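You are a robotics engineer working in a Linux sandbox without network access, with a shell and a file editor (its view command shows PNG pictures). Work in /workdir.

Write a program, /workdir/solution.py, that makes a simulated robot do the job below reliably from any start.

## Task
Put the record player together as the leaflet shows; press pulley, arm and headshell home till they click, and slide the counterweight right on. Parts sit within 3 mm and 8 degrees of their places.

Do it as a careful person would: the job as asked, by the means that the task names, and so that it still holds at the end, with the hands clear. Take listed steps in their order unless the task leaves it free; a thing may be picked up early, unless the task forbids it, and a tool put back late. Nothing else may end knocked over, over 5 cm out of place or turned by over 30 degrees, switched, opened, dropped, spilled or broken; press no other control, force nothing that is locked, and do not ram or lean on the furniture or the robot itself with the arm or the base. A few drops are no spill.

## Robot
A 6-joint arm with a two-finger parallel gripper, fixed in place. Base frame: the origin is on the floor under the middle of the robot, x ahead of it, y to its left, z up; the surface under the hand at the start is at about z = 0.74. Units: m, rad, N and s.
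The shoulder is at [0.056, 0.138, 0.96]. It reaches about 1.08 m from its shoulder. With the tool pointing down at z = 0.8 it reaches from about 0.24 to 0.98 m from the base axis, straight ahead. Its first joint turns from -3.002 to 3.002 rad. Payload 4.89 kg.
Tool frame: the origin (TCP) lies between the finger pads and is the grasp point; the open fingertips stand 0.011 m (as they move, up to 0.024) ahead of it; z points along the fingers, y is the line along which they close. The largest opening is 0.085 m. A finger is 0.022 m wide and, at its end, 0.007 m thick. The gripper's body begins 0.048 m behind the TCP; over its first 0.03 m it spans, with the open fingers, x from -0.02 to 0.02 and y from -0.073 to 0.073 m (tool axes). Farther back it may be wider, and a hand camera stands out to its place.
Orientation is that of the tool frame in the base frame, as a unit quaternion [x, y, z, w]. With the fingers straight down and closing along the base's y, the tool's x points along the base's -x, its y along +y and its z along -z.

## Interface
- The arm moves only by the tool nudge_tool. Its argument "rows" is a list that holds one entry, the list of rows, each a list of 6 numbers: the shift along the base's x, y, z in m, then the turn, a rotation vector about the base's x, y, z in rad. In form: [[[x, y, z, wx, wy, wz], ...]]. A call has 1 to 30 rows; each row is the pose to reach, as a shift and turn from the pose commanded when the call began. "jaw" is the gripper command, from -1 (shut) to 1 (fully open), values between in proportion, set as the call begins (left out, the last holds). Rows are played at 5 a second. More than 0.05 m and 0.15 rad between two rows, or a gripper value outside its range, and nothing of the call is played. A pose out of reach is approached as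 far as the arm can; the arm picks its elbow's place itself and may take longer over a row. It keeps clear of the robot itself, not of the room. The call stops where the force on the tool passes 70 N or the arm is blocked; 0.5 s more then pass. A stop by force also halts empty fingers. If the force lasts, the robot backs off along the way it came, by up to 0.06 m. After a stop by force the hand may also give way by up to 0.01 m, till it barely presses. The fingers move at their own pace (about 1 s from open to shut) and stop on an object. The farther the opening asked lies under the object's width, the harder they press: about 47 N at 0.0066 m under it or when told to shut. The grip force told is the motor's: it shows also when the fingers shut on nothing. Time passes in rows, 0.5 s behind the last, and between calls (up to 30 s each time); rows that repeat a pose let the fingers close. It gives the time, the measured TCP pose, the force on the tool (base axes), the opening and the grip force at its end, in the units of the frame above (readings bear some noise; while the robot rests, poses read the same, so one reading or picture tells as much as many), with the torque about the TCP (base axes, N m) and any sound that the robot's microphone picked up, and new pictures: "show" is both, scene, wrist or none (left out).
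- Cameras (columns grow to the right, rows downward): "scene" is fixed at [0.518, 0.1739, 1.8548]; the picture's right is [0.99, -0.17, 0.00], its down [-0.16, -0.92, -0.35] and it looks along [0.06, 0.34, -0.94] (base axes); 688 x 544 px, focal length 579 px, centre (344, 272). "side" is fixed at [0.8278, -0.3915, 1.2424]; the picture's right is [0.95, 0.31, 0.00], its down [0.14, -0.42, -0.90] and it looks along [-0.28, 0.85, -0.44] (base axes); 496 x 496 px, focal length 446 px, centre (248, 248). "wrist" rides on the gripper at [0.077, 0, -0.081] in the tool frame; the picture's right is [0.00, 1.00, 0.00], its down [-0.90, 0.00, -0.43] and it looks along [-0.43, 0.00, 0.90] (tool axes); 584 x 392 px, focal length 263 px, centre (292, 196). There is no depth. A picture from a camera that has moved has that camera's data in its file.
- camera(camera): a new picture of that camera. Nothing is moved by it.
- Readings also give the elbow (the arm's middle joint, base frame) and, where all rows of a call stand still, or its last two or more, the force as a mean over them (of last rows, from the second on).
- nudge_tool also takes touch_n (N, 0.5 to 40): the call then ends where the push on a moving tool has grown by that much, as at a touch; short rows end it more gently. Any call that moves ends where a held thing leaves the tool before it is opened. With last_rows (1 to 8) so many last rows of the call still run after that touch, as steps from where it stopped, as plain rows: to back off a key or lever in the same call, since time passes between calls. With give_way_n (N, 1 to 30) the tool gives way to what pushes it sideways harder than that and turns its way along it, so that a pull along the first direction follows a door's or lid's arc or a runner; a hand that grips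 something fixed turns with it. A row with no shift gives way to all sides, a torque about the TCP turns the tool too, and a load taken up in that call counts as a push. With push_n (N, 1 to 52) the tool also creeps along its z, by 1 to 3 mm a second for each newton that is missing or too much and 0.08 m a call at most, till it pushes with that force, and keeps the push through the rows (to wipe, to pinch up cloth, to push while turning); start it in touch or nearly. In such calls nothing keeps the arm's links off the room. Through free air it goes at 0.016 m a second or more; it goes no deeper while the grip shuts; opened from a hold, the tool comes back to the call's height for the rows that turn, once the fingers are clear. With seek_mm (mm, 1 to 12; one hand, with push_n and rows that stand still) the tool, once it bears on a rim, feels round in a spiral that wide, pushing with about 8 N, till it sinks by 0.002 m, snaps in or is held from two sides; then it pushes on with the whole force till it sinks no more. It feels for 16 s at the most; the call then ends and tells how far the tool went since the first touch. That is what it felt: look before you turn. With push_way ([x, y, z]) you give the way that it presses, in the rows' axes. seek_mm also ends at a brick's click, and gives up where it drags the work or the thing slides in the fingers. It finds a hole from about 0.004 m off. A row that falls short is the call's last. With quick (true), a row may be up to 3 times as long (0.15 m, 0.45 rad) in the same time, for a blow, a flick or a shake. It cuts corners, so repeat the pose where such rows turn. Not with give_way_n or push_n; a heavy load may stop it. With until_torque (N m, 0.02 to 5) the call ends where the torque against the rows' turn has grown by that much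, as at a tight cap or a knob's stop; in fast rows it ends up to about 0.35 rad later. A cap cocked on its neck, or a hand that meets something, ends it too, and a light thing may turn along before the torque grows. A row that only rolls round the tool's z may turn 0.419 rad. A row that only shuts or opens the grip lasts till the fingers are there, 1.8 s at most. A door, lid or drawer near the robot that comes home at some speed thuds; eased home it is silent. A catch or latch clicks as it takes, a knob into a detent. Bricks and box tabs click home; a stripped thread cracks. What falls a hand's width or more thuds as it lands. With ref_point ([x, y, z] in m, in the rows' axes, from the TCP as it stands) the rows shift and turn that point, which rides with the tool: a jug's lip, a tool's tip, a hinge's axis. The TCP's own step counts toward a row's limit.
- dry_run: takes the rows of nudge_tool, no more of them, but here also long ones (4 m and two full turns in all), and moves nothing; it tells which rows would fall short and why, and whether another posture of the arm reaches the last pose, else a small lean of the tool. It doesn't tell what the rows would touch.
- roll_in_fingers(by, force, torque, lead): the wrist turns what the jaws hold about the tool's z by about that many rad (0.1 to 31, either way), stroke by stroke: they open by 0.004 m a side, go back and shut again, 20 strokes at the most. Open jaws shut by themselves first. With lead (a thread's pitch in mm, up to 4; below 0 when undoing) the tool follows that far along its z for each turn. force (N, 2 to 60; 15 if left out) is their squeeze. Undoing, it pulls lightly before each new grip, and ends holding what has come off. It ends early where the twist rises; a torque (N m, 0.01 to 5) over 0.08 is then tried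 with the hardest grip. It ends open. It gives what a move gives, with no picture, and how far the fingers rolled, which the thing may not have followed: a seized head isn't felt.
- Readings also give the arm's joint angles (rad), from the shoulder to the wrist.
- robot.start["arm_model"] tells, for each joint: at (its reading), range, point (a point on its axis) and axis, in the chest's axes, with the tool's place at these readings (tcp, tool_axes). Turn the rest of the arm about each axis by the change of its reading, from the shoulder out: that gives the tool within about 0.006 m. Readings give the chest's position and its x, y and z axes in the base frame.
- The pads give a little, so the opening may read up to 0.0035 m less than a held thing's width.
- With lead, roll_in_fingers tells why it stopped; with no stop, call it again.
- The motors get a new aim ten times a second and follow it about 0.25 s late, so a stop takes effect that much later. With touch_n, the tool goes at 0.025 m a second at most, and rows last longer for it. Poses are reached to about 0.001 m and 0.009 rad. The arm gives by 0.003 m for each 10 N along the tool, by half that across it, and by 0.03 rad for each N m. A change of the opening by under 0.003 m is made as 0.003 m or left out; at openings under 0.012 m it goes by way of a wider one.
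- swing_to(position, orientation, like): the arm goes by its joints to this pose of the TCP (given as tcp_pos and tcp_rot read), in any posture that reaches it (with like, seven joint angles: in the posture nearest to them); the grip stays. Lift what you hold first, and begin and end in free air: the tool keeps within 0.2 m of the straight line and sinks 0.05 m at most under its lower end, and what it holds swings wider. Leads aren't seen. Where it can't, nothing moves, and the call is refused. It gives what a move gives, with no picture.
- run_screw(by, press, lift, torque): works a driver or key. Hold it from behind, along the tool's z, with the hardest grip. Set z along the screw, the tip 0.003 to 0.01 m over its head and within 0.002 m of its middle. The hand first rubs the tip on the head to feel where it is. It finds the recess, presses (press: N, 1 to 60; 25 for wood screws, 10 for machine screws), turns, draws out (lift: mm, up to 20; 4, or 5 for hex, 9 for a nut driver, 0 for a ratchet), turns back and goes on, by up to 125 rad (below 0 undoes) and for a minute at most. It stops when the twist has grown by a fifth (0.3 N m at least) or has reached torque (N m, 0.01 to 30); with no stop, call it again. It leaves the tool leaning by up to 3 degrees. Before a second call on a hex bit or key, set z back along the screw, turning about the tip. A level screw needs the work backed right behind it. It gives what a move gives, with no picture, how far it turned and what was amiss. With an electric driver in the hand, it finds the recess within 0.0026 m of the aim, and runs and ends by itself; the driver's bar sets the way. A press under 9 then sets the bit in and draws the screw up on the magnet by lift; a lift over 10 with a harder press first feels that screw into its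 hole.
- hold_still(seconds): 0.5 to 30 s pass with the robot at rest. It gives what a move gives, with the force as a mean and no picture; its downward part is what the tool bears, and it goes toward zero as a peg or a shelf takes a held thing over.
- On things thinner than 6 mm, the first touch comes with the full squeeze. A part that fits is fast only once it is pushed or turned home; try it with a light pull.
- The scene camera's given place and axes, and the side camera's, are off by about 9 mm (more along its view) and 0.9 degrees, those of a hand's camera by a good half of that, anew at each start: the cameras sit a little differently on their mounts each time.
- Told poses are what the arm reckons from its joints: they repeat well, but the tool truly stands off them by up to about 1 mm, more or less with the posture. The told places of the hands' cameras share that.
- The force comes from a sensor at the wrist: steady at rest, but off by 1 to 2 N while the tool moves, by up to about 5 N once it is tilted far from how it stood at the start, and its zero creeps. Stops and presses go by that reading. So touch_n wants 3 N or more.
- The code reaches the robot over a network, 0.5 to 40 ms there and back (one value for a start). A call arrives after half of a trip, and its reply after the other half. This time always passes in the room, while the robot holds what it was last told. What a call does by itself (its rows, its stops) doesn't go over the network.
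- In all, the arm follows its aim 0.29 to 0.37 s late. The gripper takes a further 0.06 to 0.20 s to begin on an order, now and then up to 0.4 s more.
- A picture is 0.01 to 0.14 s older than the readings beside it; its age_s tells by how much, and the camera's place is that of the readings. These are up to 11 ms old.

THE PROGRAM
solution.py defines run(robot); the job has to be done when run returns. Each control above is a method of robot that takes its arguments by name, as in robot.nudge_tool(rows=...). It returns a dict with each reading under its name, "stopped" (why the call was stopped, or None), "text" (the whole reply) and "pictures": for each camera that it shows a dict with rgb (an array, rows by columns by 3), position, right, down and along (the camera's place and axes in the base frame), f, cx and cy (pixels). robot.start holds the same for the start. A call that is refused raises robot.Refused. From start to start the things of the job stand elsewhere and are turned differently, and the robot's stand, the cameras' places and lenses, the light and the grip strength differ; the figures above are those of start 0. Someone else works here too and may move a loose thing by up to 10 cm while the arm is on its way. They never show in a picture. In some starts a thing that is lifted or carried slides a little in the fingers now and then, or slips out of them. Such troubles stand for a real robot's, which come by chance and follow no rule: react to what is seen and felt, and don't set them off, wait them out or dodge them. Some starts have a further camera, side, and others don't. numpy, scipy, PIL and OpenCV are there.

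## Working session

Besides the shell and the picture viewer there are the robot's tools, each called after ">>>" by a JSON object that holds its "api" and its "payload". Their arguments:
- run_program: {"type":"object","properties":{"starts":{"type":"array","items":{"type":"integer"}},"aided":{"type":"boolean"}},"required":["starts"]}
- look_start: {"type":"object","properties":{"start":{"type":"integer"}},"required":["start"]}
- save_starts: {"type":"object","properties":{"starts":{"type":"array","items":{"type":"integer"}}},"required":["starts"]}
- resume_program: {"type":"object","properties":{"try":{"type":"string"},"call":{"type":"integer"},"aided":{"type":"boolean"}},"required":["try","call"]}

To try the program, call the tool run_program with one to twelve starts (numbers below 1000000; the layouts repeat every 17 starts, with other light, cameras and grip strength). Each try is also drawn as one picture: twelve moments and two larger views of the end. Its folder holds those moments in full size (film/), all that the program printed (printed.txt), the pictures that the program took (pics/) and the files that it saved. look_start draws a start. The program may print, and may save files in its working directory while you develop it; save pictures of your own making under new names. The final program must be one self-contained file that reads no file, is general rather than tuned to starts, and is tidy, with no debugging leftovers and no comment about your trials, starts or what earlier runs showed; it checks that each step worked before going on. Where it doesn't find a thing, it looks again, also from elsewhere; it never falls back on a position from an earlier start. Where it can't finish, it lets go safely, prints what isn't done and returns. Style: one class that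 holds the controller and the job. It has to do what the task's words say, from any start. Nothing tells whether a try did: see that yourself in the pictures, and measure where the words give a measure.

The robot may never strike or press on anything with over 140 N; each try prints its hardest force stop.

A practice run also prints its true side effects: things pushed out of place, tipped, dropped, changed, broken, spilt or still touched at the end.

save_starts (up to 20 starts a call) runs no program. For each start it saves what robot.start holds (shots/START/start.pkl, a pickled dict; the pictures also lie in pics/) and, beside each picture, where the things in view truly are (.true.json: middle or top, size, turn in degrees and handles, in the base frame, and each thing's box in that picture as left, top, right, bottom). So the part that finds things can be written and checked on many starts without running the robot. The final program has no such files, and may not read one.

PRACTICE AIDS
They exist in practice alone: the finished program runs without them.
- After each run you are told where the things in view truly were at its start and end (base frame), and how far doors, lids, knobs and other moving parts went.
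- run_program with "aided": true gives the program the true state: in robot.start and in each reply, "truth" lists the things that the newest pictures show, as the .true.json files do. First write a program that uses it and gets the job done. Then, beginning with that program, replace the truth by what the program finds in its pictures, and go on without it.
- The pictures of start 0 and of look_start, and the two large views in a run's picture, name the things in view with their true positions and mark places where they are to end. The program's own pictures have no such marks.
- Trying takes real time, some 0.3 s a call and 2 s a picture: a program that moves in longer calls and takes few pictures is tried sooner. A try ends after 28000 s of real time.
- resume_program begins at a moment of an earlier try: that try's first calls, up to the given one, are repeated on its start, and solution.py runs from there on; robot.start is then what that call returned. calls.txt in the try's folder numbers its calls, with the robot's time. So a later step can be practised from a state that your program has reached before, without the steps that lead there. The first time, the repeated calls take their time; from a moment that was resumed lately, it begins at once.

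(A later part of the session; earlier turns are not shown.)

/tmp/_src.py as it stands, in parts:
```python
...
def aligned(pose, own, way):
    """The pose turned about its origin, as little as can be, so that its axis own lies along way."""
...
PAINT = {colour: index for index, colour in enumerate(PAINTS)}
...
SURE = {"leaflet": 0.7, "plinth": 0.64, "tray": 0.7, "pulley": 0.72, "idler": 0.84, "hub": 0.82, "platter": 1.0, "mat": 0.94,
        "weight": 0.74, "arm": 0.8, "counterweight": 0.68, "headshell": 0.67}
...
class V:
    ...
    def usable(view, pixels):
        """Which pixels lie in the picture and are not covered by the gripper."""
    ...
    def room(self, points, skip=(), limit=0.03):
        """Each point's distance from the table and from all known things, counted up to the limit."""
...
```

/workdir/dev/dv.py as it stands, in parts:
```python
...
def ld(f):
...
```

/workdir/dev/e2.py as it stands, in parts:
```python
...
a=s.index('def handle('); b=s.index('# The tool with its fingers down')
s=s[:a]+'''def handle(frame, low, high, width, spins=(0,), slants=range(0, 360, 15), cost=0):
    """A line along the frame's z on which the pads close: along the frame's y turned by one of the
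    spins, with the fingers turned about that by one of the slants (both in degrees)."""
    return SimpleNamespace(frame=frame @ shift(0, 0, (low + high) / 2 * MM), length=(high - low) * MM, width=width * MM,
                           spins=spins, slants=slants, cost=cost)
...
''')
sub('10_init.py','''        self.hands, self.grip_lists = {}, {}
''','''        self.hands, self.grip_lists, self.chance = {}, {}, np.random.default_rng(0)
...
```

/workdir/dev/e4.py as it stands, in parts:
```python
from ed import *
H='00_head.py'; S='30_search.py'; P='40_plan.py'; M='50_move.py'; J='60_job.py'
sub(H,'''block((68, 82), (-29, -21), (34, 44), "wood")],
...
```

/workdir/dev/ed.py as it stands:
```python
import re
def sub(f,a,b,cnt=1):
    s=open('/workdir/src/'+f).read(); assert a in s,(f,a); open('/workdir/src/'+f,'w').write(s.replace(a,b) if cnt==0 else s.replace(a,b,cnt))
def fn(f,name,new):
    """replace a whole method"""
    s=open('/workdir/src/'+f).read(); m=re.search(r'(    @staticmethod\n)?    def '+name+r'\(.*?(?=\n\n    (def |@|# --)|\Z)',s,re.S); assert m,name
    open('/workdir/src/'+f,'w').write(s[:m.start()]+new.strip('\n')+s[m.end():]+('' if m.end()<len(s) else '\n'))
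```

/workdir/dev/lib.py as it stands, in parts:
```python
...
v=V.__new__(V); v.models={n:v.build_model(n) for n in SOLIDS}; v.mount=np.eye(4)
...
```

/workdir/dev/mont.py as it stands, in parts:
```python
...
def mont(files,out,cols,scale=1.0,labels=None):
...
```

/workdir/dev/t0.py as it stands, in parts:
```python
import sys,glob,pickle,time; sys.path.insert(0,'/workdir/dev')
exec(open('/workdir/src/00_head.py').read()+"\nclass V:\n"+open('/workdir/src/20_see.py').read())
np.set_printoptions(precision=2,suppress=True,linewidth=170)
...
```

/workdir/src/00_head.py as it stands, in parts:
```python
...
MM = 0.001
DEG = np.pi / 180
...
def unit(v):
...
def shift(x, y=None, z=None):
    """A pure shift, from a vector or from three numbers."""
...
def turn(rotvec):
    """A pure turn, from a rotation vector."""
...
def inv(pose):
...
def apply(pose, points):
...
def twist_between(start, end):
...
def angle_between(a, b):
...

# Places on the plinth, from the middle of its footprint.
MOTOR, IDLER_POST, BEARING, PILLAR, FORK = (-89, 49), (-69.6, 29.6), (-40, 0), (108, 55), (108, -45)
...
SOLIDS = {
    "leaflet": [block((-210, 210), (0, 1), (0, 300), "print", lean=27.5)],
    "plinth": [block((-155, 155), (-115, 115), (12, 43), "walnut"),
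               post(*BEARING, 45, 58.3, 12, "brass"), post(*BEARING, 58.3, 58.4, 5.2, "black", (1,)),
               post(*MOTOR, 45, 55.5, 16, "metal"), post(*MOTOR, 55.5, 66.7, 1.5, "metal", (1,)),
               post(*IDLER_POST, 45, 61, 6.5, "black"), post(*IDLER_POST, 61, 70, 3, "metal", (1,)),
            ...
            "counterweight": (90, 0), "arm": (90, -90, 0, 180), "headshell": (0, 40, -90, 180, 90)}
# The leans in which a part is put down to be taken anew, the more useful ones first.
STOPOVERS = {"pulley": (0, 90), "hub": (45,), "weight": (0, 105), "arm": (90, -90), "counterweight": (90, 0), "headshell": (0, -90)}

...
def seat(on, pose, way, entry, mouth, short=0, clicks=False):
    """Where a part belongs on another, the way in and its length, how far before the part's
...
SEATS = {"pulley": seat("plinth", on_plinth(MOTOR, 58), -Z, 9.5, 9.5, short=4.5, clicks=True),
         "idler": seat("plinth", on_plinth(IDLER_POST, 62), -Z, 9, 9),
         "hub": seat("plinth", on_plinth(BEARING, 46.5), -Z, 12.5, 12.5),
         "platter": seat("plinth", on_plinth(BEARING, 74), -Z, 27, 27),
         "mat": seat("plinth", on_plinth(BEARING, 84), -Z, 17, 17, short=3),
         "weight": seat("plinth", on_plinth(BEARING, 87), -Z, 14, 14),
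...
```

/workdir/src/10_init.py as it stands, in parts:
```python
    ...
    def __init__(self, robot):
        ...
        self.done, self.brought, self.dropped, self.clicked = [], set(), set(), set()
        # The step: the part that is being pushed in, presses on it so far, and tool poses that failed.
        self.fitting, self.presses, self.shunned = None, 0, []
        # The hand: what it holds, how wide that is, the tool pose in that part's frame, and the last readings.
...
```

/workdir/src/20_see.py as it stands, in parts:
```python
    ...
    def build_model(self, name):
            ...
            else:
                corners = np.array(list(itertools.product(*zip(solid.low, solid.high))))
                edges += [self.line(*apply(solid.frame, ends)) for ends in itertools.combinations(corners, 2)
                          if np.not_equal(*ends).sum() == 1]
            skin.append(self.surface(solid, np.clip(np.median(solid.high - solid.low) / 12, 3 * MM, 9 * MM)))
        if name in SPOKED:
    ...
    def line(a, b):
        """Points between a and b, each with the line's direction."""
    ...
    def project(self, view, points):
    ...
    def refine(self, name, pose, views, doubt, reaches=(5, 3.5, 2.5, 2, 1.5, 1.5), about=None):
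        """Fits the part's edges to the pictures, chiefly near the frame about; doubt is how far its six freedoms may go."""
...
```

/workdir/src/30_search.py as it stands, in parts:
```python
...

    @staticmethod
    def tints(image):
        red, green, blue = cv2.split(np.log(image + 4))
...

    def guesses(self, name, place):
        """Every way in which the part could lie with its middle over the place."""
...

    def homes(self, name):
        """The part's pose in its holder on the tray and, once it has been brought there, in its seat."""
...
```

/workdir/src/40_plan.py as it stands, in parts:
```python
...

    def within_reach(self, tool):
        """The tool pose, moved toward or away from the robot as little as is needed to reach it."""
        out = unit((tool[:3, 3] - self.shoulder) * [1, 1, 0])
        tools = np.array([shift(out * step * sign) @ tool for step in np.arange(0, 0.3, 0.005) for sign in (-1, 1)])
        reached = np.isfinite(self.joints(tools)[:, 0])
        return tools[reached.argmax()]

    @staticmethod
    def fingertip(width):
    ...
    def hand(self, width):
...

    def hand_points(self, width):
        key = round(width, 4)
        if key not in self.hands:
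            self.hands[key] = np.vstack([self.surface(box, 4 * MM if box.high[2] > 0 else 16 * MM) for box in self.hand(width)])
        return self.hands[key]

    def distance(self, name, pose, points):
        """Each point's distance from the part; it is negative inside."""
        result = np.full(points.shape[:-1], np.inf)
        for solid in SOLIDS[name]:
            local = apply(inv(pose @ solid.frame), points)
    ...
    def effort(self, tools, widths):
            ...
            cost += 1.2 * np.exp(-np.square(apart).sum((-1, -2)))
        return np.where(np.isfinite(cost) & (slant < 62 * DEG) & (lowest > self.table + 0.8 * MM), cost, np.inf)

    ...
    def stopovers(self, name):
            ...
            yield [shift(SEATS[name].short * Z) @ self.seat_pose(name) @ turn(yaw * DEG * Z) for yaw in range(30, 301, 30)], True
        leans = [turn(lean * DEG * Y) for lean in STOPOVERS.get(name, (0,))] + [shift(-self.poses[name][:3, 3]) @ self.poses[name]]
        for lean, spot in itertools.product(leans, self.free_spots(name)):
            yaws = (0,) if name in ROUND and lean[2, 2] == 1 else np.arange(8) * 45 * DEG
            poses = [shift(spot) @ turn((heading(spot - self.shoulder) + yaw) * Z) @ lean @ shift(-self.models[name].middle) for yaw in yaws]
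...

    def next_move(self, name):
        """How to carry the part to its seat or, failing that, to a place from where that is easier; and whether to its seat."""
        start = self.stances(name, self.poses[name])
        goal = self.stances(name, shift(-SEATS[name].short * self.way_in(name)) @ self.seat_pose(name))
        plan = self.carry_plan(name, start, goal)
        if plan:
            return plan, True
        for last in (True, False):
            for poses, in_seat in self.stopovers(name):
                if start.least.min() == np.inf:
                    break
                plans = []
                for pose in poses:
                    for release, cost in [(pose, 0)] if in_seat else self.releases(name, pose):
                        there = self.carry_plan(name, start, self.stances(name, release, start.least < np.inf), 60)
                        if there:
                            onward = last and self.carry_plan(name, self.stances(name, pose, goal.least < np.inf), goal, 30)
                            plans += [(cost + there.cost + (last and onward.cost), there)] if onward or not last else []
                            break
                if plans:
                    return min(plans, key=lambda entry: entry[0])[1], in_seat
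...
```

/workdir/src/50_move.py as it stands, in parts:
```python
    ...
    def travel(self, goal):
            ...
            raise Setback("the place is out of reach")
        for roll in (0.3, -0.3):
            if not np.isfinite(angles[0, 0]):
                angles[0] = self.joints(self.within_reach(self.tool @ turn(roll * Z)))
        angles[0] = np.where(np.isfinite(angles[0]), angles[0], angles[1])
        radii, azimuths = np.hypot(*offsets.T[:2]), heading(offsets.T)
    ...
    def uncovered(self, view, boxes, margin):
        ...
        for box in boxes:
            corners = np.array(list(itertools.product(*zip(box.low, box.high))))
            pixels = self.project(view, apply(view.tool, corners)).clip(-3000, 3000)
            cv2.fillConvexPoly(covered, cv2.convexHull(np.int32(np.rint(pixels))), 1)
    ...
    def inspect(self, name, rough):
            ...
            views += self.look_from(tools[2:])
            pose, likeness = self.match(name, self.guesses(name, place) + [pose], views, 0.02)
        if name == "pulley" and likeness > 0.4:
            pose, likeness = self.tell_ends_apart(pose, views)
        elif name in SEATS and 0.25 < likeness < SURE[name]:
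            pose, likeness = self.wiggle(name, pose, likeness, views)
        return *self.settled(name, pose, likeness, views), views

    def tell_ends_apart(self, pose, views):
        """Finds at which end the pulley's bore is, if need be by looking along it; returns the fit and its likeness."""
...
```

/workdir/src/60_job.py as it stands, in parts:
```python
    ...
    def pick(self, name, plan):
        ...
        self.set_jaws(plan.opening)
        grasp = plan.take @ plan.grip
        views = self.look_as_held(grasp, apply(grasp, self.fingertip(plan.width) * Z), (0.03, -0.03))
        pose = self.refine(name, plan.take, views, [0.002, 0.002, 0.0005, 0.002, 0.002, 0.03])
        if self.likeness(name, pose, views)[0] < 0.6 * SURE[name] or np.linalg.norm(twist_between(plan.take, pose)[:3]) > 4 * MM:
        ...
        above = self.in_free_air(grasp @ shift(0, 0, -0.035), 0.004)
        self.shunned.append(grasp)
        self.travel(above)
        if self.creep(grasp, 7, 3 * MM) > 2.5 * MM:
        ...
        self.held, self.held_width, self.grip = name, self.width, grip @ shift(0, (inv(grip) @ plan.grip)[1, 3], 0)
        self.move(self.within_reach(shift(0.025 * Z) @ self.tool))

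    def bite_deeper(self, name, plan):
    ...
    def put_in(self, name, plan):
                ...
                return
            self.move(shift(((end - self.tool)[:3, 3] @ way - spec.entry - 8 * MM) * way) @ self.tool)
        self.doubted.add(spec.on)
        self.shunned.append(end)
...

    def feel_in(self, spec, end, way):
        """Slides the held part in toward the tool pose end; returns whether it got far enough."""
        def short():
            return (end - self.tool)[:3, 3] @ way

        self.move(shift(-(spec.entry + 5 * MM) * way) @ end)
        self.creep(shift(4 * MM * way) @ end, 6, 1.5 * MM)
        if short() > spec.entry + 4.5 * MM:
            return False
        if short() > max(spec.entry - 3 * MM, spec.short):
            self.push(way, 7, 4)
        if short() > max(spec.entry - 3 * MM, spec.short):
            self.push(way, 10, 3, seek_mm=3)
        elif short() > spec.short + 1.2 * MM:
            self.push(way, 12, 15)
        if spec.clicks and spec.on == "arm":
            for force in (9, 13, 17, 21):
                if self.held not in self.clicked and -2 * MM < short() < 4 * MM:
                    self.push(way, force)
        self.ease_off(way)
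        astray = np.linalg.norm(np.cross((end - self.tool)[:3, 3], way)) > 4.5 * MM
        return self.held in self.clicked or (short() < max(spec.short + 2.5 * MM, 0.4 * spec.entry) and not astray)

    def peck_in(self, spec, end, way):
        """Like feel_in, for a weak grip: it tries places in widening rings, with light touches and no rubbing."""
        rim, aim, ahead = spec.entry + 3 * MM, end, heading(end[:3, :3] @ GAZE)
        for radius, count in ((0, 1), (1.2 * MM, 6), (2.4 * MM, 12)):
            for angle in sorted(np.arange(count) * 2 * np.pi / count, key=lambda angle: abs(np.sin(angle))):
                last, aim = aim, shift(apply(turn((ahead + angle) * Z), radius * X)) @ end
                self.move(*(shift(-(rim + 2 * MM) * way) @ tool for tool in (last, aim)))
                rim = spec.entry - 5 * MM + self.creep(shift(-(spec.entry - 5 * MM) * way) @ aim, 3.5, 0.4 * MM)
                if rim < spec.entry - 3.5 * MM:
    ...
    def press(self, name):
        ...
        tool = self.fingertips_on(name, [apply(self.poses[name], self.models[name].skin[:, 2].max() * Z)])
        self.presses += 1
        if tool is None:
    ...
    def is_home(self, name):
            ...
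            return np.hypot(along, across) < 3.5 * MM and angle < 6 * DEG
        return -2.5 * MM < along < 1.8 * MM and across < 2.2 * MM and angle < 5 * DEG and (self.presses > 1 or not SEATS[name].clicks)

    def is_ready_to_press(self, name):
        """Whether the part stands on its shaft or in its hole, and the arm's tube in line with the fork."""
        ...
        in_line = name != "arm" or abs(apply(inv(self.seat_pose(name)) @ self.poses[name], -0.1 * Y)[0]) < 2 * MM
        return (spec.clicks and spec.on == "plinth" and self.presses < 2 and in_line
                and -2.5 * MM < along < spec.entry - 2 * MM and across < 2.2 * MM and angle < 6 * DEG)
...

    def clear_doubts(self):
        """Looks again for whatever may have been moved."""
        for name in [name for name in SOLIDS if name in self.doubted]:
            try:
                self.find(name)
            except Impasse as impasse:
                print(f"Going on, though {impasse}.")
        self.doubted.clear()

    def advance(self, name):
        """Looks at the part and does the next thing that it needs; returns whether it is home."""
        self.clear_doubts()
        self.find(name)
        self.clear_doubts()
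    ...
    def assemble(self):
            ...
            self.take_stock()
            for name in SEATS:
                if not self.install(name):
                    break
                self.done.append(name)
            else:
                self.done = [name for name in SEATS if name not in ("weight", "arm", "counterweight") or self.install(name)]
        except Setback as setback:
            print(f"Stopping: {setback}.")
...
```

```bash
cd /workdir/dev; cat > e5.py <<'E'
from ed import *
# --- finer finger edges
sub('20_see.py','''                corners = np.array(list(itertools.product(*zip(solid.low, solid.high))))
                edges += [self.line(*apply(solid.frame, ends)) for ends in itertools.combinations(corners, 2)
                          if np.not_equal(*ends).sum() == 1]
''','''                edges.append(self.box_edges(solid))
''')
sub('20_see.py','''    @staticmethod
    def surface(''','''    def box_edges(self, box):
        pairs = itertools.combinations(corners(box), 2)
        return np.vstack([self.line(*apply(box.frame, ends)) for ends in pairs if np.not_equal(*ends).sum() == 1])

    @staticmethod
    def surface(''')
sub('00_head.py','''# Places on the plinth''','''def corners(box):
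    return np.array(list(itertools.product(*zip(box.low, box.high))))


# Places on the plinth''')
sub('50_move.py','''            corners = np.array(list(itertools.product(*zip(box.low, box.high))))
            pixels = self.project(view, apply(view.tool, corners)).clip(-3000, 3000)''','''            pixels = self.project(view, apply(view.tool, corners(box))).clip(-3000, 3000)''')
fn('40_plan.py','hand_points','''
    def hand_points(self, width):
        """Points on the hand at this opening; they lie closest on the fingertips' edges."""
        key = round(width, 4)
        if key not in self.hands:
            boxes = self.hand(width)
            edges = np.vstack([self.box_edges(box)[:, :3] for box in boxes if box.high[2] > 0.008])
            self.hands[key] = np.vstack([edges[edges[:, 2] > 0], *(self.surface(box, 5 * MM if box.high[2] > 0 else 16 * MM) for box in boxes)])
        return self.hands[key]
''')
fn('40_plan.py','within_reach','''
    def within_reach(self, tool):
        """The tool pose, moved toward or away from the robot, or else rolled, as little as is needed to reach it."""
        out = unit((tool[:3, 3] - self.shoulder) * [1, 1, 0])
        moves = np.array([shift(out * step * sign) for step in np.arange(0, 0.3, 0.005) for sign in (-1, 1)])
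        tools = (moves[:, None] @ np.array([tool @ turn(roll * Z) for roll in (0, 0.1, -0.1, 0.2, -0.2)])).reshape(-1, 4, 4)
        return tools[np.isfinite(self.joints(tools)[:, 0]).argmax()]
''')
sub('40_plan.py','moved toward or away from the robot, or else rolled, as little','rolled or moved toward or away from the robot as little')
sub('40_plan.py','''        return np.where(np.isfinite(cost) & (slant < 62 * DEG) & (lowest > self.table + 0.8 * MM), cost, np.inf)''',
'''        return np.where((abs(angles[..., 5]) < 2.92) & (slant < 62 * DEG) & (lowest > self.table + 0.8 * MM), cost, np.inf)''')
sub('50_move.py','''        for roll in (0.3, -0.3):
            if not np.isfinite(angles[0, 0]):
                angles[0] = self.joints(self.within_reach(self.tool @ turn(roll * Z)))
''','')
# --- stopovers
sub('00_head.py','''# The leans in which a part is put down to be taken anew, the more useful ones first.
STOPOVERS = {"pulley": (0, 90), "hub": (45,), "weight": (0, 105), "arm": (90, -90), "counterweight": (90, 0), "headshell": (0, -90)}''',
'''# The leans, as rotation vectors in degrees, in which a part is put down to be taken anew.
STOPOVERS = {"pulley": (0 * Y, 90 * Y), "hub": (45 * Y,), "weight": (0 * Y, 105 * Y), "arm": (90 * Y, -90 * Y),
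             "counterweight": (90 * Y, 0 * Y), "headshell": (0 * Y, 90 * X)}''')
sub('40_plan.py','''        leans = [turn(lean * DEG * Y) for lean in STOPOVERS.get(name, (0,))] + [shift(-self.poses[name][:3, 3]) @ self.poses[name]]
        for lean, spot in itertools.product(leans, self.free_spots(name)):
''','''        leans, now = [turn(lean * DEG) for lean in STOPOVERS.get(name, (0 * Y,))], self.poses[name]
        if min(angle_between(lean[2, :3], alike[2, :3]) for lean in leans for alike in self.alikes(name, now)) > 15 * DEG:
            leans.append(shift(-now[:3, 3]) @ now)
        for spot, lean in itertools.product(self.free_spots(name), leans):
''')
fn('40_plan.py','next_move','''
    def next_move(self, name):
        """How to carry the part to its seat, or to a place from where that is easier; and whether to its seat."""
        start = self.stances(name, self.poses[name])
        goal = self.stances(name, shift(-SEATS[name].short * self.way_in(name)) @ self.seat_pose(name))
        direct = self.carry_plan(name, start, goal)
        best = (direct.cost, direct, True) if direct else (np.inf, None, False)
        for tried, (poses, in_seat) in enumerate(self.stopovers(name)):
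            if best[0] < 3.4 + 0.25 * tried or start.least.min() == np.inf:
                break
            for pose in poses:
                for release, cost in [(pose, 0)] if in_seat else self.releases(name, pose):
                    there = self.carry_plan(name, start, self.stances(name, release, start.least < np.inf), 60)
                    if there:
                        onward = self.carry_plan(name, self.stances(name, pose, goal.least < np.inf), goal, 30)
                        easier, harder = sorted([cost + there.cost, onward.cost if onward else 9 + 0.3 * tried])
                        best = min(best, (0.3 + harder + 0.2 * easier, there, in_seat), key=lambda entry: entry[0])
                        break
        return best[1:]
''')
# --- the arm's roll
sub('30_search.py','''    def guesses(self''','''    def rolled(self, pose, views):
        """The arm's best fit among all rolls about its tube, which change its outline but little; and that fit's likeness."""
        fits = []
        for first in range(-30, 330, 60):
            guesses = [pose @ turn(roll * DEG * Y) for roll in range(first, first + 60, 10)]
            guess = max(guesses, key=lambda guess: self.likeness("arm", guess, views)[0])
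            fits.append(self.refine("arm", guess, views, [0.002, 0.002, 0.002, 0.03, 0.15, 0.03], (3, 2.5, 2, 1.5, 1.5)))
        return max(((fit, self.likeness("arm", fit, views)[0]) for fit in [pose] + fits), key=lambda entry: entry[1])

    def guesses(self''')
sub('50_move.py','''            pose, likeness = self.wiggle(name, pose, likeness, views)
''','''            pose, likeness = self.wiggle(name, pose, likeness, views)
        if name == "arm" and likeness > 0.3:
            pose, likeness = self.rolled(pose, views)
''')
# --- handling
sub('60_job.py','''        grasp = plan.take @ plan.grip
        views =''','''        grasp = plan.take @ plan.grip
        self.shunned.append(grasp)
        views =''')
sub('60_job.py','''        self.shunned.append(grasp)
        self.travel(above)''','''        self.travel(above)''')
sub('60_job.py','''        self.move(self.within_reach(shift(0.025 * Z) @ self.tool))
''','''        self.presses[name] = 0
        if self.is_engaged(name):
            self.draw_out(name)
        self.move(self.within_reach(shift(0.025 * Z) @ self.tool))

    def draw_out(self, name):
        """Draws the held part straight out of its seat."""
        along = self.misfit(name, self.tool @ inv(self.grip))[0]
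        self.move(shift(min(0, along - SEATS[name].entry - 8 * MM) * self.way_in(name)) @ self.tool)
''')
sub('60_job.py','''            self.move(shift(((end - self.tool)[:3, 3] @ way - spec.entry - 8 * MM) * way) @ self.tool)
''','''            self.draw_out(name)
''')
fn('60_job.py','feel_in','''
    def feel_in(self, spec, end, way):
        """Slides the held part in toward the tool pose end; returns whether it got far enough."""
        def gap():
            return ((end - self.tool) @ inv(self.grip))[:3, 3] * (self.held not in self.clicked)

        self.creep(shift(4 * MM * way) @ end, 6, 1.5 * MM)
        if gap() @ way > spec.entry + 4.5 * MM:
            return False
        if gap() @ way > max(spec.entry - 3 * MM, spec.short):
            self.push(way, 7, 4)
        if gap() @ way > max(spec.entry - 3 * MM, spec.short):
            self.push(way, 10, 3, seek_mm=3)
        elif gap() @ way > spec.short + 1.2 * MM:
            self.push(way, 12, 15)
        for tilt in (3.5 * DEG, -7 * DEG, 3.5 * DEG):
            if spec.short + 1.8 * MM < gap() @ way < spec.entry - 2.5 * MM:
                self.rock(way, tilt)
        if spec.clicks and spec.on == "arm":
            for force in (9, 13, 17, 21):
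                if self.held not in self.clicked and -2 * MM < gap() @ way < 4 * MM:
                    self.push(way, force)
        self.ease_off(way)
        return gap() @ way < max(spec.short + 2.5 * MM, 0.4 * spec.entry) and np.linalg.norm(np.cross(gap(), way)) < 4.5 * MM

    def rock(self, way, tilt):
        """Tilts the held part about the mouth of its seat while pushing, to free it where it binds."""
        mouth = self.seat_pose(self.held)[:3, 3] - SEATS[self.held].mouth * way
        rows = [np.r_[0, 0, 0, share * tilt * self.tool[:3, 1]] for share in np.minimum(1, np.arange(1, 13) / 8)]
        self.nudge(rows, push_n=8, push_way=way.tolist(), ref_point=(mouth - self.tool[:3, 3]).tolist())
''')
sub('60_job.py','self.presses += 1','self.presses[name] += 1')
sub('60_job.py','(self.presses > 1 or','(self.presses[name] > 1 or')
sub('60_job.py','self.presses < 2 and','self.presses[name] < 2 and')
sub('60_job.py','''    def is_ready_to_press(''','''    def is_engaged(self, name):
        """Whether the part is at least partly in its seat."""
        along, across, angle = self.misfit(name, self.poses[name])
        return -4 * MM < along < SEATS[name].entry + 2 * MM and across < 6 * MM and (angle < 20 * DEG or SEATS[name].on == "plinth")

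    def is_ready_to_press(''')
fn('60_job.py','clear_doubts','''
    def clear_doubts(self):
        """Looks again for whatever may have been moved; a finished part that has left its seat is to be done again."""
        for name in [name for name in SOLIDS if name in self.doubted]:
            try:
                self.find(name)
                if name in self.done and not self.is_home(name):
                    self.done.remove(name)
            except Impasse as impasse:
                print(f"Going on, though {impasse}.")
            finally:
                self.doubted.discard(name)
''')
fn('60_job.py','advance','''
    def next_part(self):
        return next((name for name in SEATS if name not in self.done), None)

    def advance(self, name):
        """Looks at the part and does the next thing that it needs."""
        self.find(name)
        self.clear_doubts()
        if name != self.next_part():
            return
        if self.is_home(name):
            self.done.append(name)
            self.shunned = []
        elif self.is_ready_to_press(name):
            self.press(name)
        else:
            self.carry(name)

    def carry(self, name):
        """Takes the part to its seat or to a stopover; if that fails it is put back."""
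        plan, in_seat = self.next_move(name)
        if not plan:
            return self.drag(name)
        lay_low = self.poses[name][2, 3] < self.table + 0.045
        self.pick(name, plan)
        try:
            if in_seat:
                self.put_in(name, plan)
            else:
                self.put_down(plan.leave, plan.release)
        except Setback:
            if self.held and lay_low:
                self.relax()
                self.put_down(plan.take, plan.opening)
            raise
''')
fn('60_job.py','install','''
    def work(self):
        """Works on the first part that is not home, until all are or one has used up its tries."""
        while True:
            name, self.fitting = self.next_part(), None
            try:
                if self.doubted:
                    self.clear_doubts()
                elif name and self.tries[name] > 0:
                    self.tries[name] -= 1
                    self.advance(name)
                else:
                    return
            except Setback as setback:
                print(f"Setback: {setback}.")
                if name and isinstance(setback, Impasse):
                    self.tries[name] -= 5
                self.relax()
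                self.set_aside()
''')
sub('60_job.py','''            for name in SEATS:
                if not self.install(name):
                    break
                self.done.append(name)
            else:
                self.done = [name for name in SEATS if name not in ("weight", "arm", "counterweight") or self.install(name)]
''','''            self.work()
            if not self.next_part():
                self.doubted = {"weight", "arm", "counterweight"}
                self.work()
''')
sub('10_init.py','''        # The step: the part that is being pushed in, presses on it so far, and tool poses that failed.
        self.fitting, self.presses, self.shunned = None, 0, []''','''        # Each part's tries left and presses so far; the part that is being pushed in; tool poses that failed.
        self.tries, self.presses = dict.fromkeys(SEATS, 18), dict.fromkeys(SEATS, 0)
        self.fitting, self.shunned = None, []''')
E
python3 e5.py && cat > t9.py <<'E'
from dv import *
fs=[f for r in sys.argv[1:] for f in sorted(glob.glob('/workdir/runs/'+r+'*/d_*_insp_arm.pk'))]
for f in fs:
    D=ld(f); P=D['items'][0][1]; W=D['views']; l0=v.likeness('arm',P,W)[0]; t=D['truth'].get('pickup arm')
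    if l0<.3 or (t and np.linalg.norm(apply(P,v.models['arm'].middle)-t['centre'])>.04): continue
    Q,l=v.rolled(P,W); print(f[14:-12],'%.2f %.2f'%(l0,l),'turn %.0f'%(np.linalg.norm(twist_between(P,Q)[3:])/DEG),'tilt %.0f'%(np.arccos(Q[2,2].clip(-1,1))/DEG),t and t['tilt'])
E
export OMP_NUM_THREADS=1 OPENBLAS_NUM_THREADS=1; time python3 t9.py 017_start63 017_start57 017_start58 017_start60 013_ | awk '{printf "%s;", $0} NR%3==0{print ""}'
```

```text
017_start63/d_251 0.94 0.95 turn 0 tilt 1 0;017_start63/d_270 0.73 0.84 turn 173 tilt 89 90;017_start63/d_303 0.32 0.33 turn 21 tilt 156 130;
017_start63/d_374 0.34 0.35 turn 1 tilt 154 130;017_start63/d_410 0.62 0.62 turn 0 tilt 54 130;017_start63/d_439 0.81 0.97 turn 175 tilt 176 176;
017_start63/d_465 0.81 0.98 turn 179 tilt 176 176;017_start63/d_491 0.81 0.99 turn 177 tilt 176 176;017_start63/d_519 0.78 0.96 turn 178 tilt 176 176;
017_start63/d_545 0.80 0.96 turn 178 tilt 176 176;017_start63/d_573 0.78 0.97 turn 179 tilt 176 176;017_start63/d_599 0.81 0.99 turn 179 tilt 176 176;
017_start63/d_627 0.79 0.96 turn 178 tilt 176 176;017_start63/d_655 0.78 0.95 turn 178 tilt 176 176;017_start63/d_681 0.82 0.99 turn 179 tilt 176 176;
017_start63/d_707 0.80 0.97 turn 176 tilt 176 176;017_start63/d_735 0.79 0.95 turn 175 tilt 176 176;017_start63/d_761 0.82 0.99 turn 178 tilt 176 176;
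017_start57/d_246 0.94 0.94 turn 0 tilt 90 90;017_start57/d_277 0.83 0.83 turn 0 tilt 0 4;017_start57/d_303 1.02 1.02 turn 2 tilt 2 1;
017_start57/d_316 1.02 1.03 turn 0 tilt 0 0;017_start57/d_395 0.97 0.97 turn 0 tilt 0 0;017_start58/d_250 0.92 0.92 turn 0 tilt 88 90;
017_start58/d_283 0.97 1.01 turn 1 tilt 1 1;017_start58/d_296 0.98 0.98 turn 0 tilt 0 0;017_start58/d_372 0.94 0.95 turn 1 tilt 1 0;
017_start60/d_256 0.91 0.91 turn 0 tilt 89 90;017_start60/d_288 0.89 0.89 turn 0 tilt 0 1;017_start60/d_302 0.88 0.88 turn 1 tilt 1 0;
017_start60/d_399 0.86 0.86 turn 0 tilt 4 4;013_start37/d_248 0.79 0.80 turn 0 tilt 88 90;013_start37/d_285 0.98 0.99 turn 1 tilt 1 1;
013_start37/d_299 1.00 1.00 turn 0 tilt 0 0;013_start37/d_376 0.94 0.95 turn 1 tilt 1 0;013_start38/d_331 0.85 0.85 turn 0 tilt 91 90;
013_start38/d_347 0.83 0.83 turn 0 tilt 90 90;013_start38/d_363 0.84 0.84 turn 0 tilt 90 90;013_start38/d_385 0.84 0.84 turn 0 tilt 89 90;
013_start38/d_417 0.89 0.89 turn 0 tilt 0 1;013_start38/d_506 0.91 0.91 turn 0 tilt 0 1;013_start38/d_520 0.94 0.94 turn 0 tilt 0 0;
013_start38/d_599 0.82 0.82 turn 0 tilt 0 0;013_start44/d_578 0.86 0.86 turn 0 tilt 89 90;013_start44/d_599 0.84 0.84 turn 0 tilt 88 90;
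013_start44/d_636 0.93 0.97 turn 3 tilt 3 1;013_start44/d_651 0.95 0.96 turn 2 tilt 2 0;013_start44/d_691 0.90 0.92 turn 2 tilt 2 0;
013_start44/d_781 0.88 0.88 turn 2 tilt 2 0;013_start45/d_297 0.87 0.87 turn 0 tilt 88 90;013_start45/d_316 0.86 0.86 turn 0 tilt 87 90;
013_start45/d_347 0.93 0.93 turn 0 tilt 0 1;013_start45/d_361 0.93 0.94 turn 2 tilt 2 0;013_start45/d_439 0.89 0.91 turn 2 tilt 2 0;
real	0m33.237s
user	0m32.854s
sys	0m0.154s
```

```bash
cd /workdir/dev; export OMP_NUM_THREADS=1 OPENBLAS_NUM_THREADS=1; python3 dv.py 017_start63 370 303_insp 374_insp 410_insp 419_pick
```

```text
(no output)
```

View /workdir/dev/a.png

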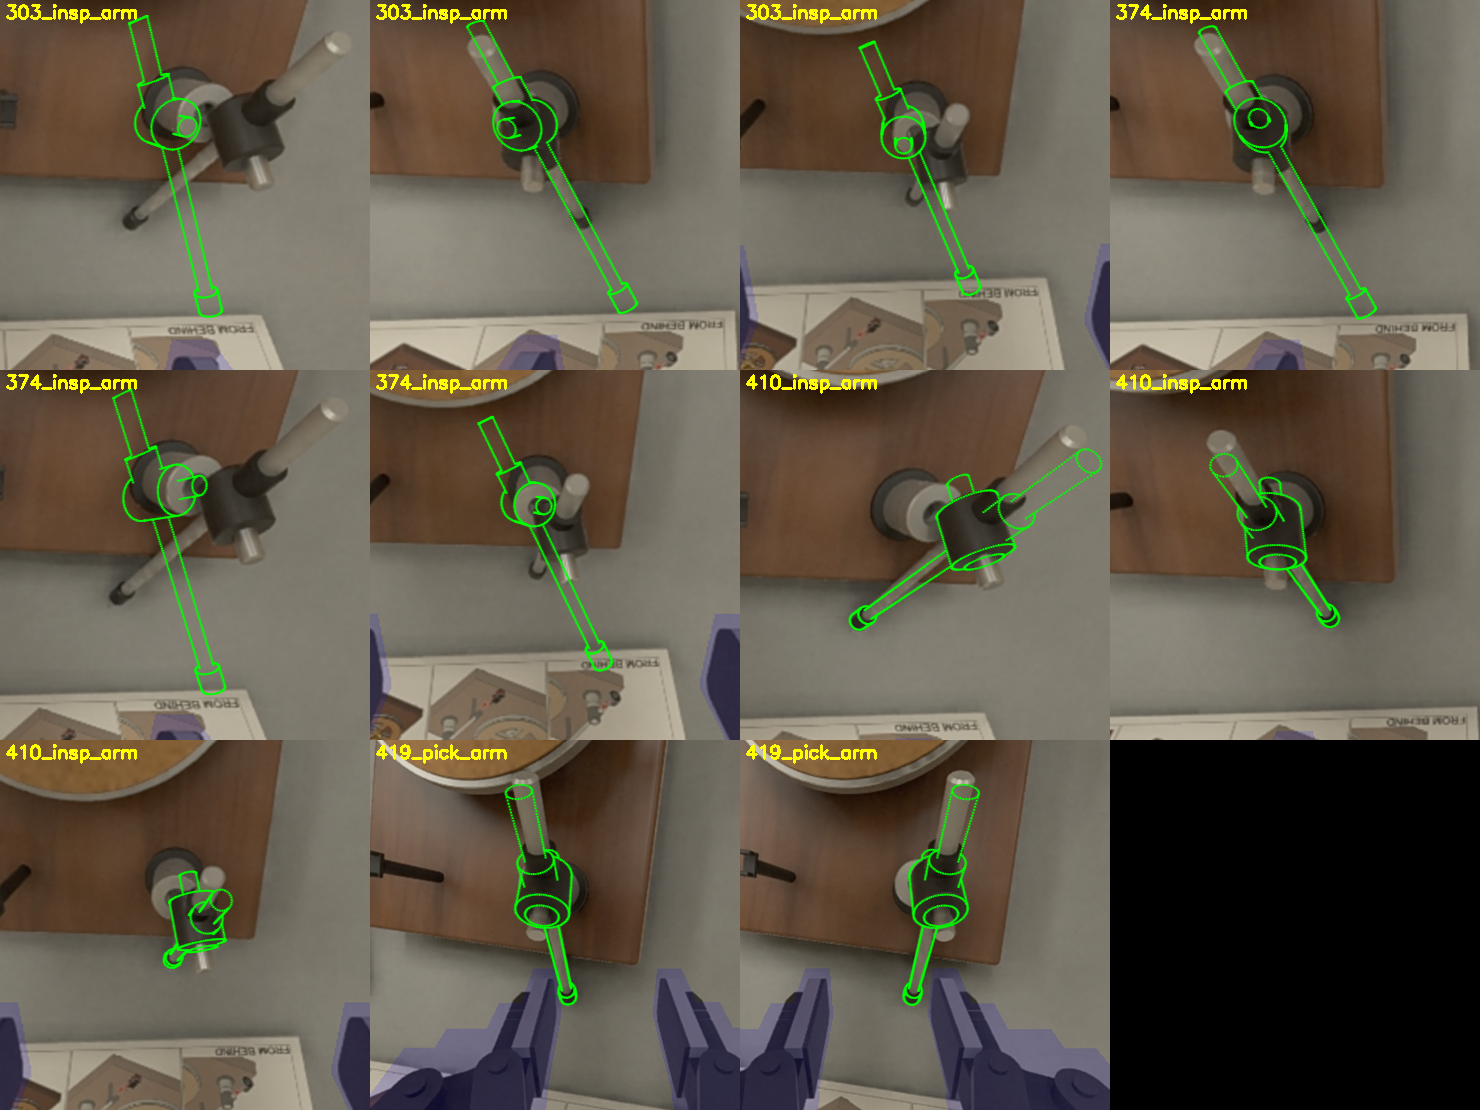

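```bash
cd /workdir/dev; export OMP_NUM_THREADS=1 OPENBLAS_NUM_THREADS=1; cat > e6.py <<'E'
from ed import *
sub('30_search.py','''    def homes(self''','''    def dark_spots(self, points, views, radius, most):
        """Those of the points at which the views agree best on a black lump of this radius."""
        total, count = np.zeros(len(points)), np.zeros(len(points))
        for view in views:
            size = radius * view.focal / np.linalg.norm(points.mean(0) - view.told[:3, 3])
            core, around = (cv2.GaussianBlur(view.paints[..., PAINT["black"]], (0, 0), share * size) for share in (0.55, 1.6))
            pixels = self.project(view, points)
            shown = self.usable(view, pixels)
            column, row = np.rint(pixels[shown]).astype(int).T
            total[shown] += np.sqrt(np.maximum(0, core - 0.5 * around))[row, column]
            count += shown
        scores, spots = total / np.maximum(count + 0.5, 2.5), []
        for _ in range(most):
            spots.append(points[scores.argmax()])
            scores[np.linalg.norm(points - spots[-1], axis=1) < radius] = 0
        return spots

    def spanning(self, place, views):
        """Ways in which the arm could lie, at any slope, with its housing and its socket on two black lumps near the place."""
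        points = np.mgrid[-130:131:3, -130:131:3, 6:150:3].reshape(3, -1).T * MM + [place[0], place[1], self.table]
        points = points[self.room(points, ("arm",), 0.005) > 3 * MM]
        housing, socket, poses = -3.7 * MM * Z, -122.7 * MM * Y, []
        for first, second in itertools.product(self.dark_spots(points, views, 13 * MM, 5), self.dark_spots(points, views, 7 * MM, 30)):
            if abs(np.linalg.norm(first - second) - np.linalg.norm(housing - socket)) < 7 * MM:
                pose = aligned(shift(first), unit(housing - socket), first - second)
                poses += [pose @ turn(roll * DEG * unit(housing - socket)) @ shift(-housing) for roll in range(0, 360, 30)]
        return poses

    def homes(self''')
sub('50_move.py','''            pose, likeness = self.match(name, self.guesses(name, place) + [pose], views, 0.02)
''','''            pose, likeness = self.match(name, self.guesses(name, place) + [pose], views, 0.02)
        if name == "arm" and likeness < SURE[name]:
            pose, likeness = self.match(name, self.spanning(place, views) + [pose], views, 0.003)
''')
E
python3 e6.py; cat > t10.py <<'E'
from dv import *
for f in sys.argv[1:]:
  for f in sorted(glob.glob('/workdir/runs/'+f+'_insp_arm.pk')):
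    D=ld(f); P=D['items'][0][1]; W=D['views']; l0=v.likeness('arm',P,W)[0]; t=D['truth'].get('pickup arm')
    t0=time.time(); G=v.spanning(apply(P,v.models['arm'].middle),W)
    if not G: print(f,'none'); continue
    Q,l=v.match('arm',G,W,.003); Q,l2=v.rolled(Q,W)
    print(f[14:-12],len(G),'%.2f %.2f %.2f'%(l0,l,l2),'tilt %.0f'%(np.arccos(Q[2,2].clip(-1,1))/DEG),t['tilt'],(apply(Q,v.models['arm'].middle)-t['centre'])*1e3,'%.0fs'%(time.time()-t0))
E
python3 t10.py '017_start63/d_[23]??' '017_start63/d_4[0-4]?' '017_start59/d_305' '017_start57/d_246' '017_start58/d_250' '013_start38/d_331'
```

```text
/workdir/runs/017_start63/d_251_insp_arm.pk none
/workdir/runs/017_start63/d_270_insp_arm.pk none
/workdir/runs/017_start63/d_303_insp_arm.pk none
/workdir/runs/017_start63/d_317_insp_arm.pk none
017_start63/d_323 24 0.38 0.28 0.28 tilt 151 130 [-25.   -30.46  20.04] 1s
017_start63/d_329 252 0.27 0.28 0.28 tilt 116 130 [  43.86 -319.77   -4.5 ] 3s
017_start63/d_335 144 0.31 0.28 0.28 tilt 131 130 [-114.83  -24.87   24.46] 2s
017_start63/d_341 264 0.28 0.29 0.29 tilt 120 130 [  48.17 -314.85  -11.89] 3s
017_start63/d_374 24 0.34 0.52 0.53 tilt 123 130 [-6.57  1.46 -1.43] 1s
017_start63/d_380 60 0.40 0.74 0.93 tilt 129 130 [-0.22 -0.35 -0.13] 2s
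017_start63/d_386 24 0.39 0.29 0.30 tilt 57 130 [-39.4  -29.08  17.8 ] 2s
/workdir/runs/017_start63/d_392_insp_arm.pk none
/workdir/runs/017_start63/d_398_insp_arm.pk none
017_start63/d_404 204 0.27 0.26 0.27 tilt 122 130 [  45.59 -316.64   -3.24] 2s
017_start63/d_410 36 0.62 0.46 0.51 tilt 123 130 [-7.08  1.94 -0.82] 2s
017_start63/d_439 48 0.81 0.97 0.97 tilt 176 176 [ 0.36 -0.68 -0.47] 2s
017_start59/d_305 204 0.85 0.85 0.85 tilt 89 90 [-1.14  0.65  0.46] 2s
017_start57/d_246 168 0.94 0.95 0.95 tilt 89 90 [-0.92 -0.25 -0.44] 2s
017_start58/d_250 84 0.92 0.92 0.92 tilt 88 90 [-0.72 -1.55 -1.01] 1s
013_start38/d_331 48 0.85 0.84 0.84 tilt 91 90 [ 0.33  0.68 -0.04] 1s
```

```bash
cd /workdir/dev; export OMP_NUM_THREADS=1 OPENBLAS_NUM_THREADS=1; cat > t11.py <<'E'
from dv import *
D=ld('/workdir/runs/017_start63/d_380_insp_arm.pk'); P=D['items'][0][1]; W=D['views']; v.likeness('arm',P,W)
Q,l=v.match('arm',v.spanning(apply(P,v.models['arm'].middle),W),W,.003); Q,l2=v.rolled(Q,W)
ims=[]
for n in ('303','410','270'):
    D=ld('/workdir/runs/017_start63/d_%s_insp_arm.pk'%n); P=D['items'][0][1]; W=D['views']; v.likeness('arm',P,W)
    T=v.rolled(P,W)[0] if n=='270' else Q
    H,S=apply(T,-3.7*MM*Z),apply(T,-122.7*MM*Y); place=apply(P,v.models['arm'].middle)
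    points = np.mgrid[-130:131:3, -130:131:3, 6:150:3].reshape(3, -1).T * MM + [place[0], place[1], v.table]
    points = points[v.room(points, ("arm",), 0.005) > 3 * MM]
    print(n,H,S,[int(np.linalg.norm(x-H)*1e3) for x in v.dark_spots(points,W,.013,5)],[int(np.linalg.norm(x-S)*1e3) for x in v.dark_spots(points,W,.007,30)])
    for w in W: ims.append(cv2.resize(np.uint8(np.dstack([w.paints[...,PAINT['black']]*255]*3)),(490,330)))
mont(ims,'/workdir/dev/a.png',3,1,['']*9)
E
python3 t11.py
```

```text
303 [0.7  0.01 0.84] [0.78 0.   0.75] [8, 8, 21, 8, 11] [127, 122, 120, 134, 116, 110, 128, 116, 129, 136, 122, 106, 105, 160, 119, 121, 125, 114, 115, 139, 100, 109, 115, 137, 123, 123, 116, 127, 136, 116]
410 [0.7  0.01 0.84] [0.78 0.   0.75] [5, 8, 18, 12, 19] [124, 130, 119, 125, 120, 112, 125, 161, 134, 106, 136, 119, 110, 127, 117, 141, 113, 131, 113, 126, 119, 103, 101, 116, 23, 123, 115, 114, 120, 26]
270 [ 0.77 -0.36  0.76] [ 0.65 -0.37  0.76] [11, 21, 18, 36, 22] [125, 138, 135, 140, 129, 132, 127, 120, 134, 133, 137, 135, 120, 132, 117, 126, 144, 124, 125, 139, 117, 116, 146, 129, 126, 128, 124, 116, 137, 130]
```

View /workdir/dev/a.png

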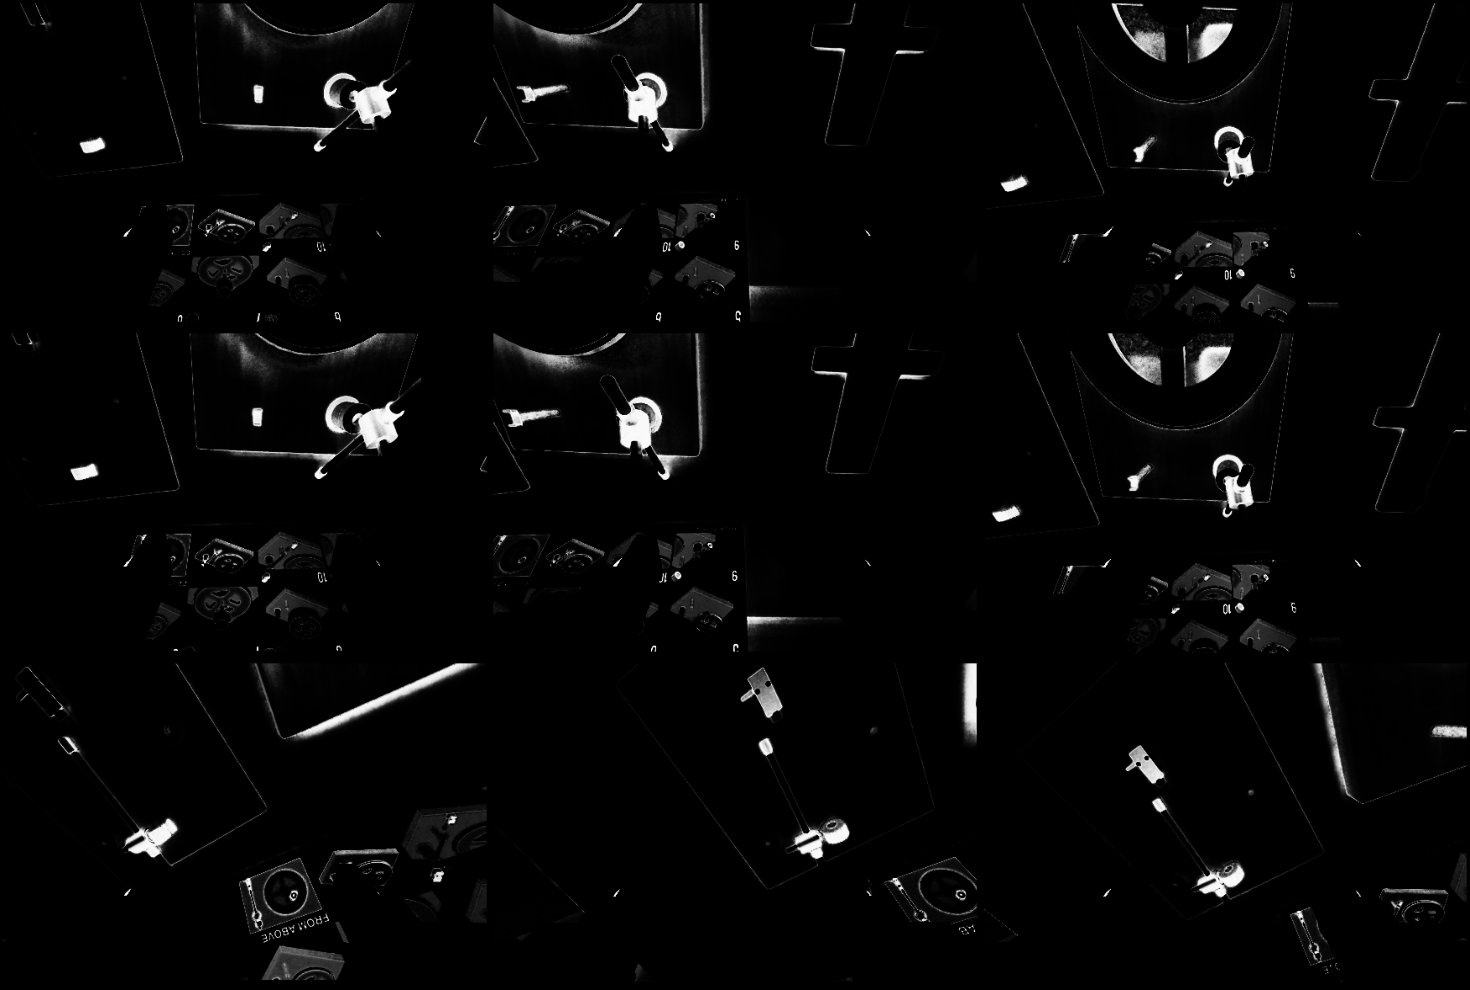

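```bash
cd /workdir/dev; export OMP_NUM_THREADS=1 OPENBLAS_NUM_THREADS=1; cat > e6.py <<'E'
from ed import *
fn('30_search.py','spanning','''
    def spanning(self, place, views):
        """Ways in which the arm could lie, at any slope, with its housing and its socket on two black lumps near the place."""
        points = np.mgrid[-140:141:3, -140:141:3, 6:150:3].reshape(3, -1).T * MM + [place[0], place[1], self.table]
        points = points[self.room(points, ("arm",), 0.005) > 3 * MM]
        socket, span, poses = -122.7 * MM * Y, np.array([0, 122.7, -3.7]) * MM, []
        for housing in self.dark_spots(points, views, 13 * MM, 6):
            for end in self.dark_spots(points[abs(np.linalg.norm(points - housing, axis=1) - span[1]) < 9 * MM], views, 7 * MM, 4):
                pose = aligned(shift(end), unit(span), housing - end)
                poses += [pose @ turn(roll * DEG * unit(span)) @ shift(-socket) for roll in range(0, 360, 30)]
        return poses
''')
E
python3 e6.py; python3 t10.py '017_start63/d_2??' '017_start63/d_30?' '017_start63/d_323' '017_start63/d_335' '017_start63/d_3[78]?' '017_start63/d_4[134]?' '017_start59/d_305' '017_start57/d_246' '017_start58/d_250' '013_start38/d_331'
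```

```text
017_start63/d_251 288 0.94 0.76 0.95 tilt 1 0 [-0.16 -0.13  1.47] 2s
017_start63/d_270 288 0.73 0.74 0.85 tilt 89 90 [0.34 1.04 0.26] 3s
017_start63/d_303 288 0.32 0.72 0.91 tilt 130 130 [-0.17 -0.26 -0.63] 3s
017_start63/d_323 288 0.38 0.87 0.96 tilt 130 130 [-0.3  -0.13 -0.56] 3s
017_start63/d_335 288 0.31 0.84 0.84 tilt 130 130 [-0.05 -0.21 -0.94] 3s
017_start63/d_374 288 0.34 0.92 0.92 tilt 130 130 [-0.37 -0.2  -0.52] 3s
017_start63/d_380 288 0.40 0.95 0.95 tilt 129 130 [-0.31 -0.37  0.23] 3s
017_start63/d_386 288 0.39 0.73 0.99 tilt 130 130 [-0.37 -0.34  0.2 ] 3s
017_start63/d_410 288 0.62 0.71 0.91 tilt 130 130 [-0.18 -0.25 -0.51] 3s
017_start63/d_439 288 0.81 0.97 0.97 tilt 176 176 [ 0.36 -0.67 -0.47] 3s
017_start59/d_305 288 0.85 0.85 0.85 tilt 89 90 [-1.14  0.66  0.43] 2s
017_start57/d_246 288 0.94 0.95 0.95 tilt 89 90 [-0.92 -0.25 -0.48] 2s
017_start58/d_250 288 0.92 0.92 0.92 tilt 88 90 [-0.72 -1.56 -0.98] 2s
013_start38/d_331 288 0.85 0.85 0.85 tilt 91 90 [ 0.33  0.68 -0.03] 2s
```

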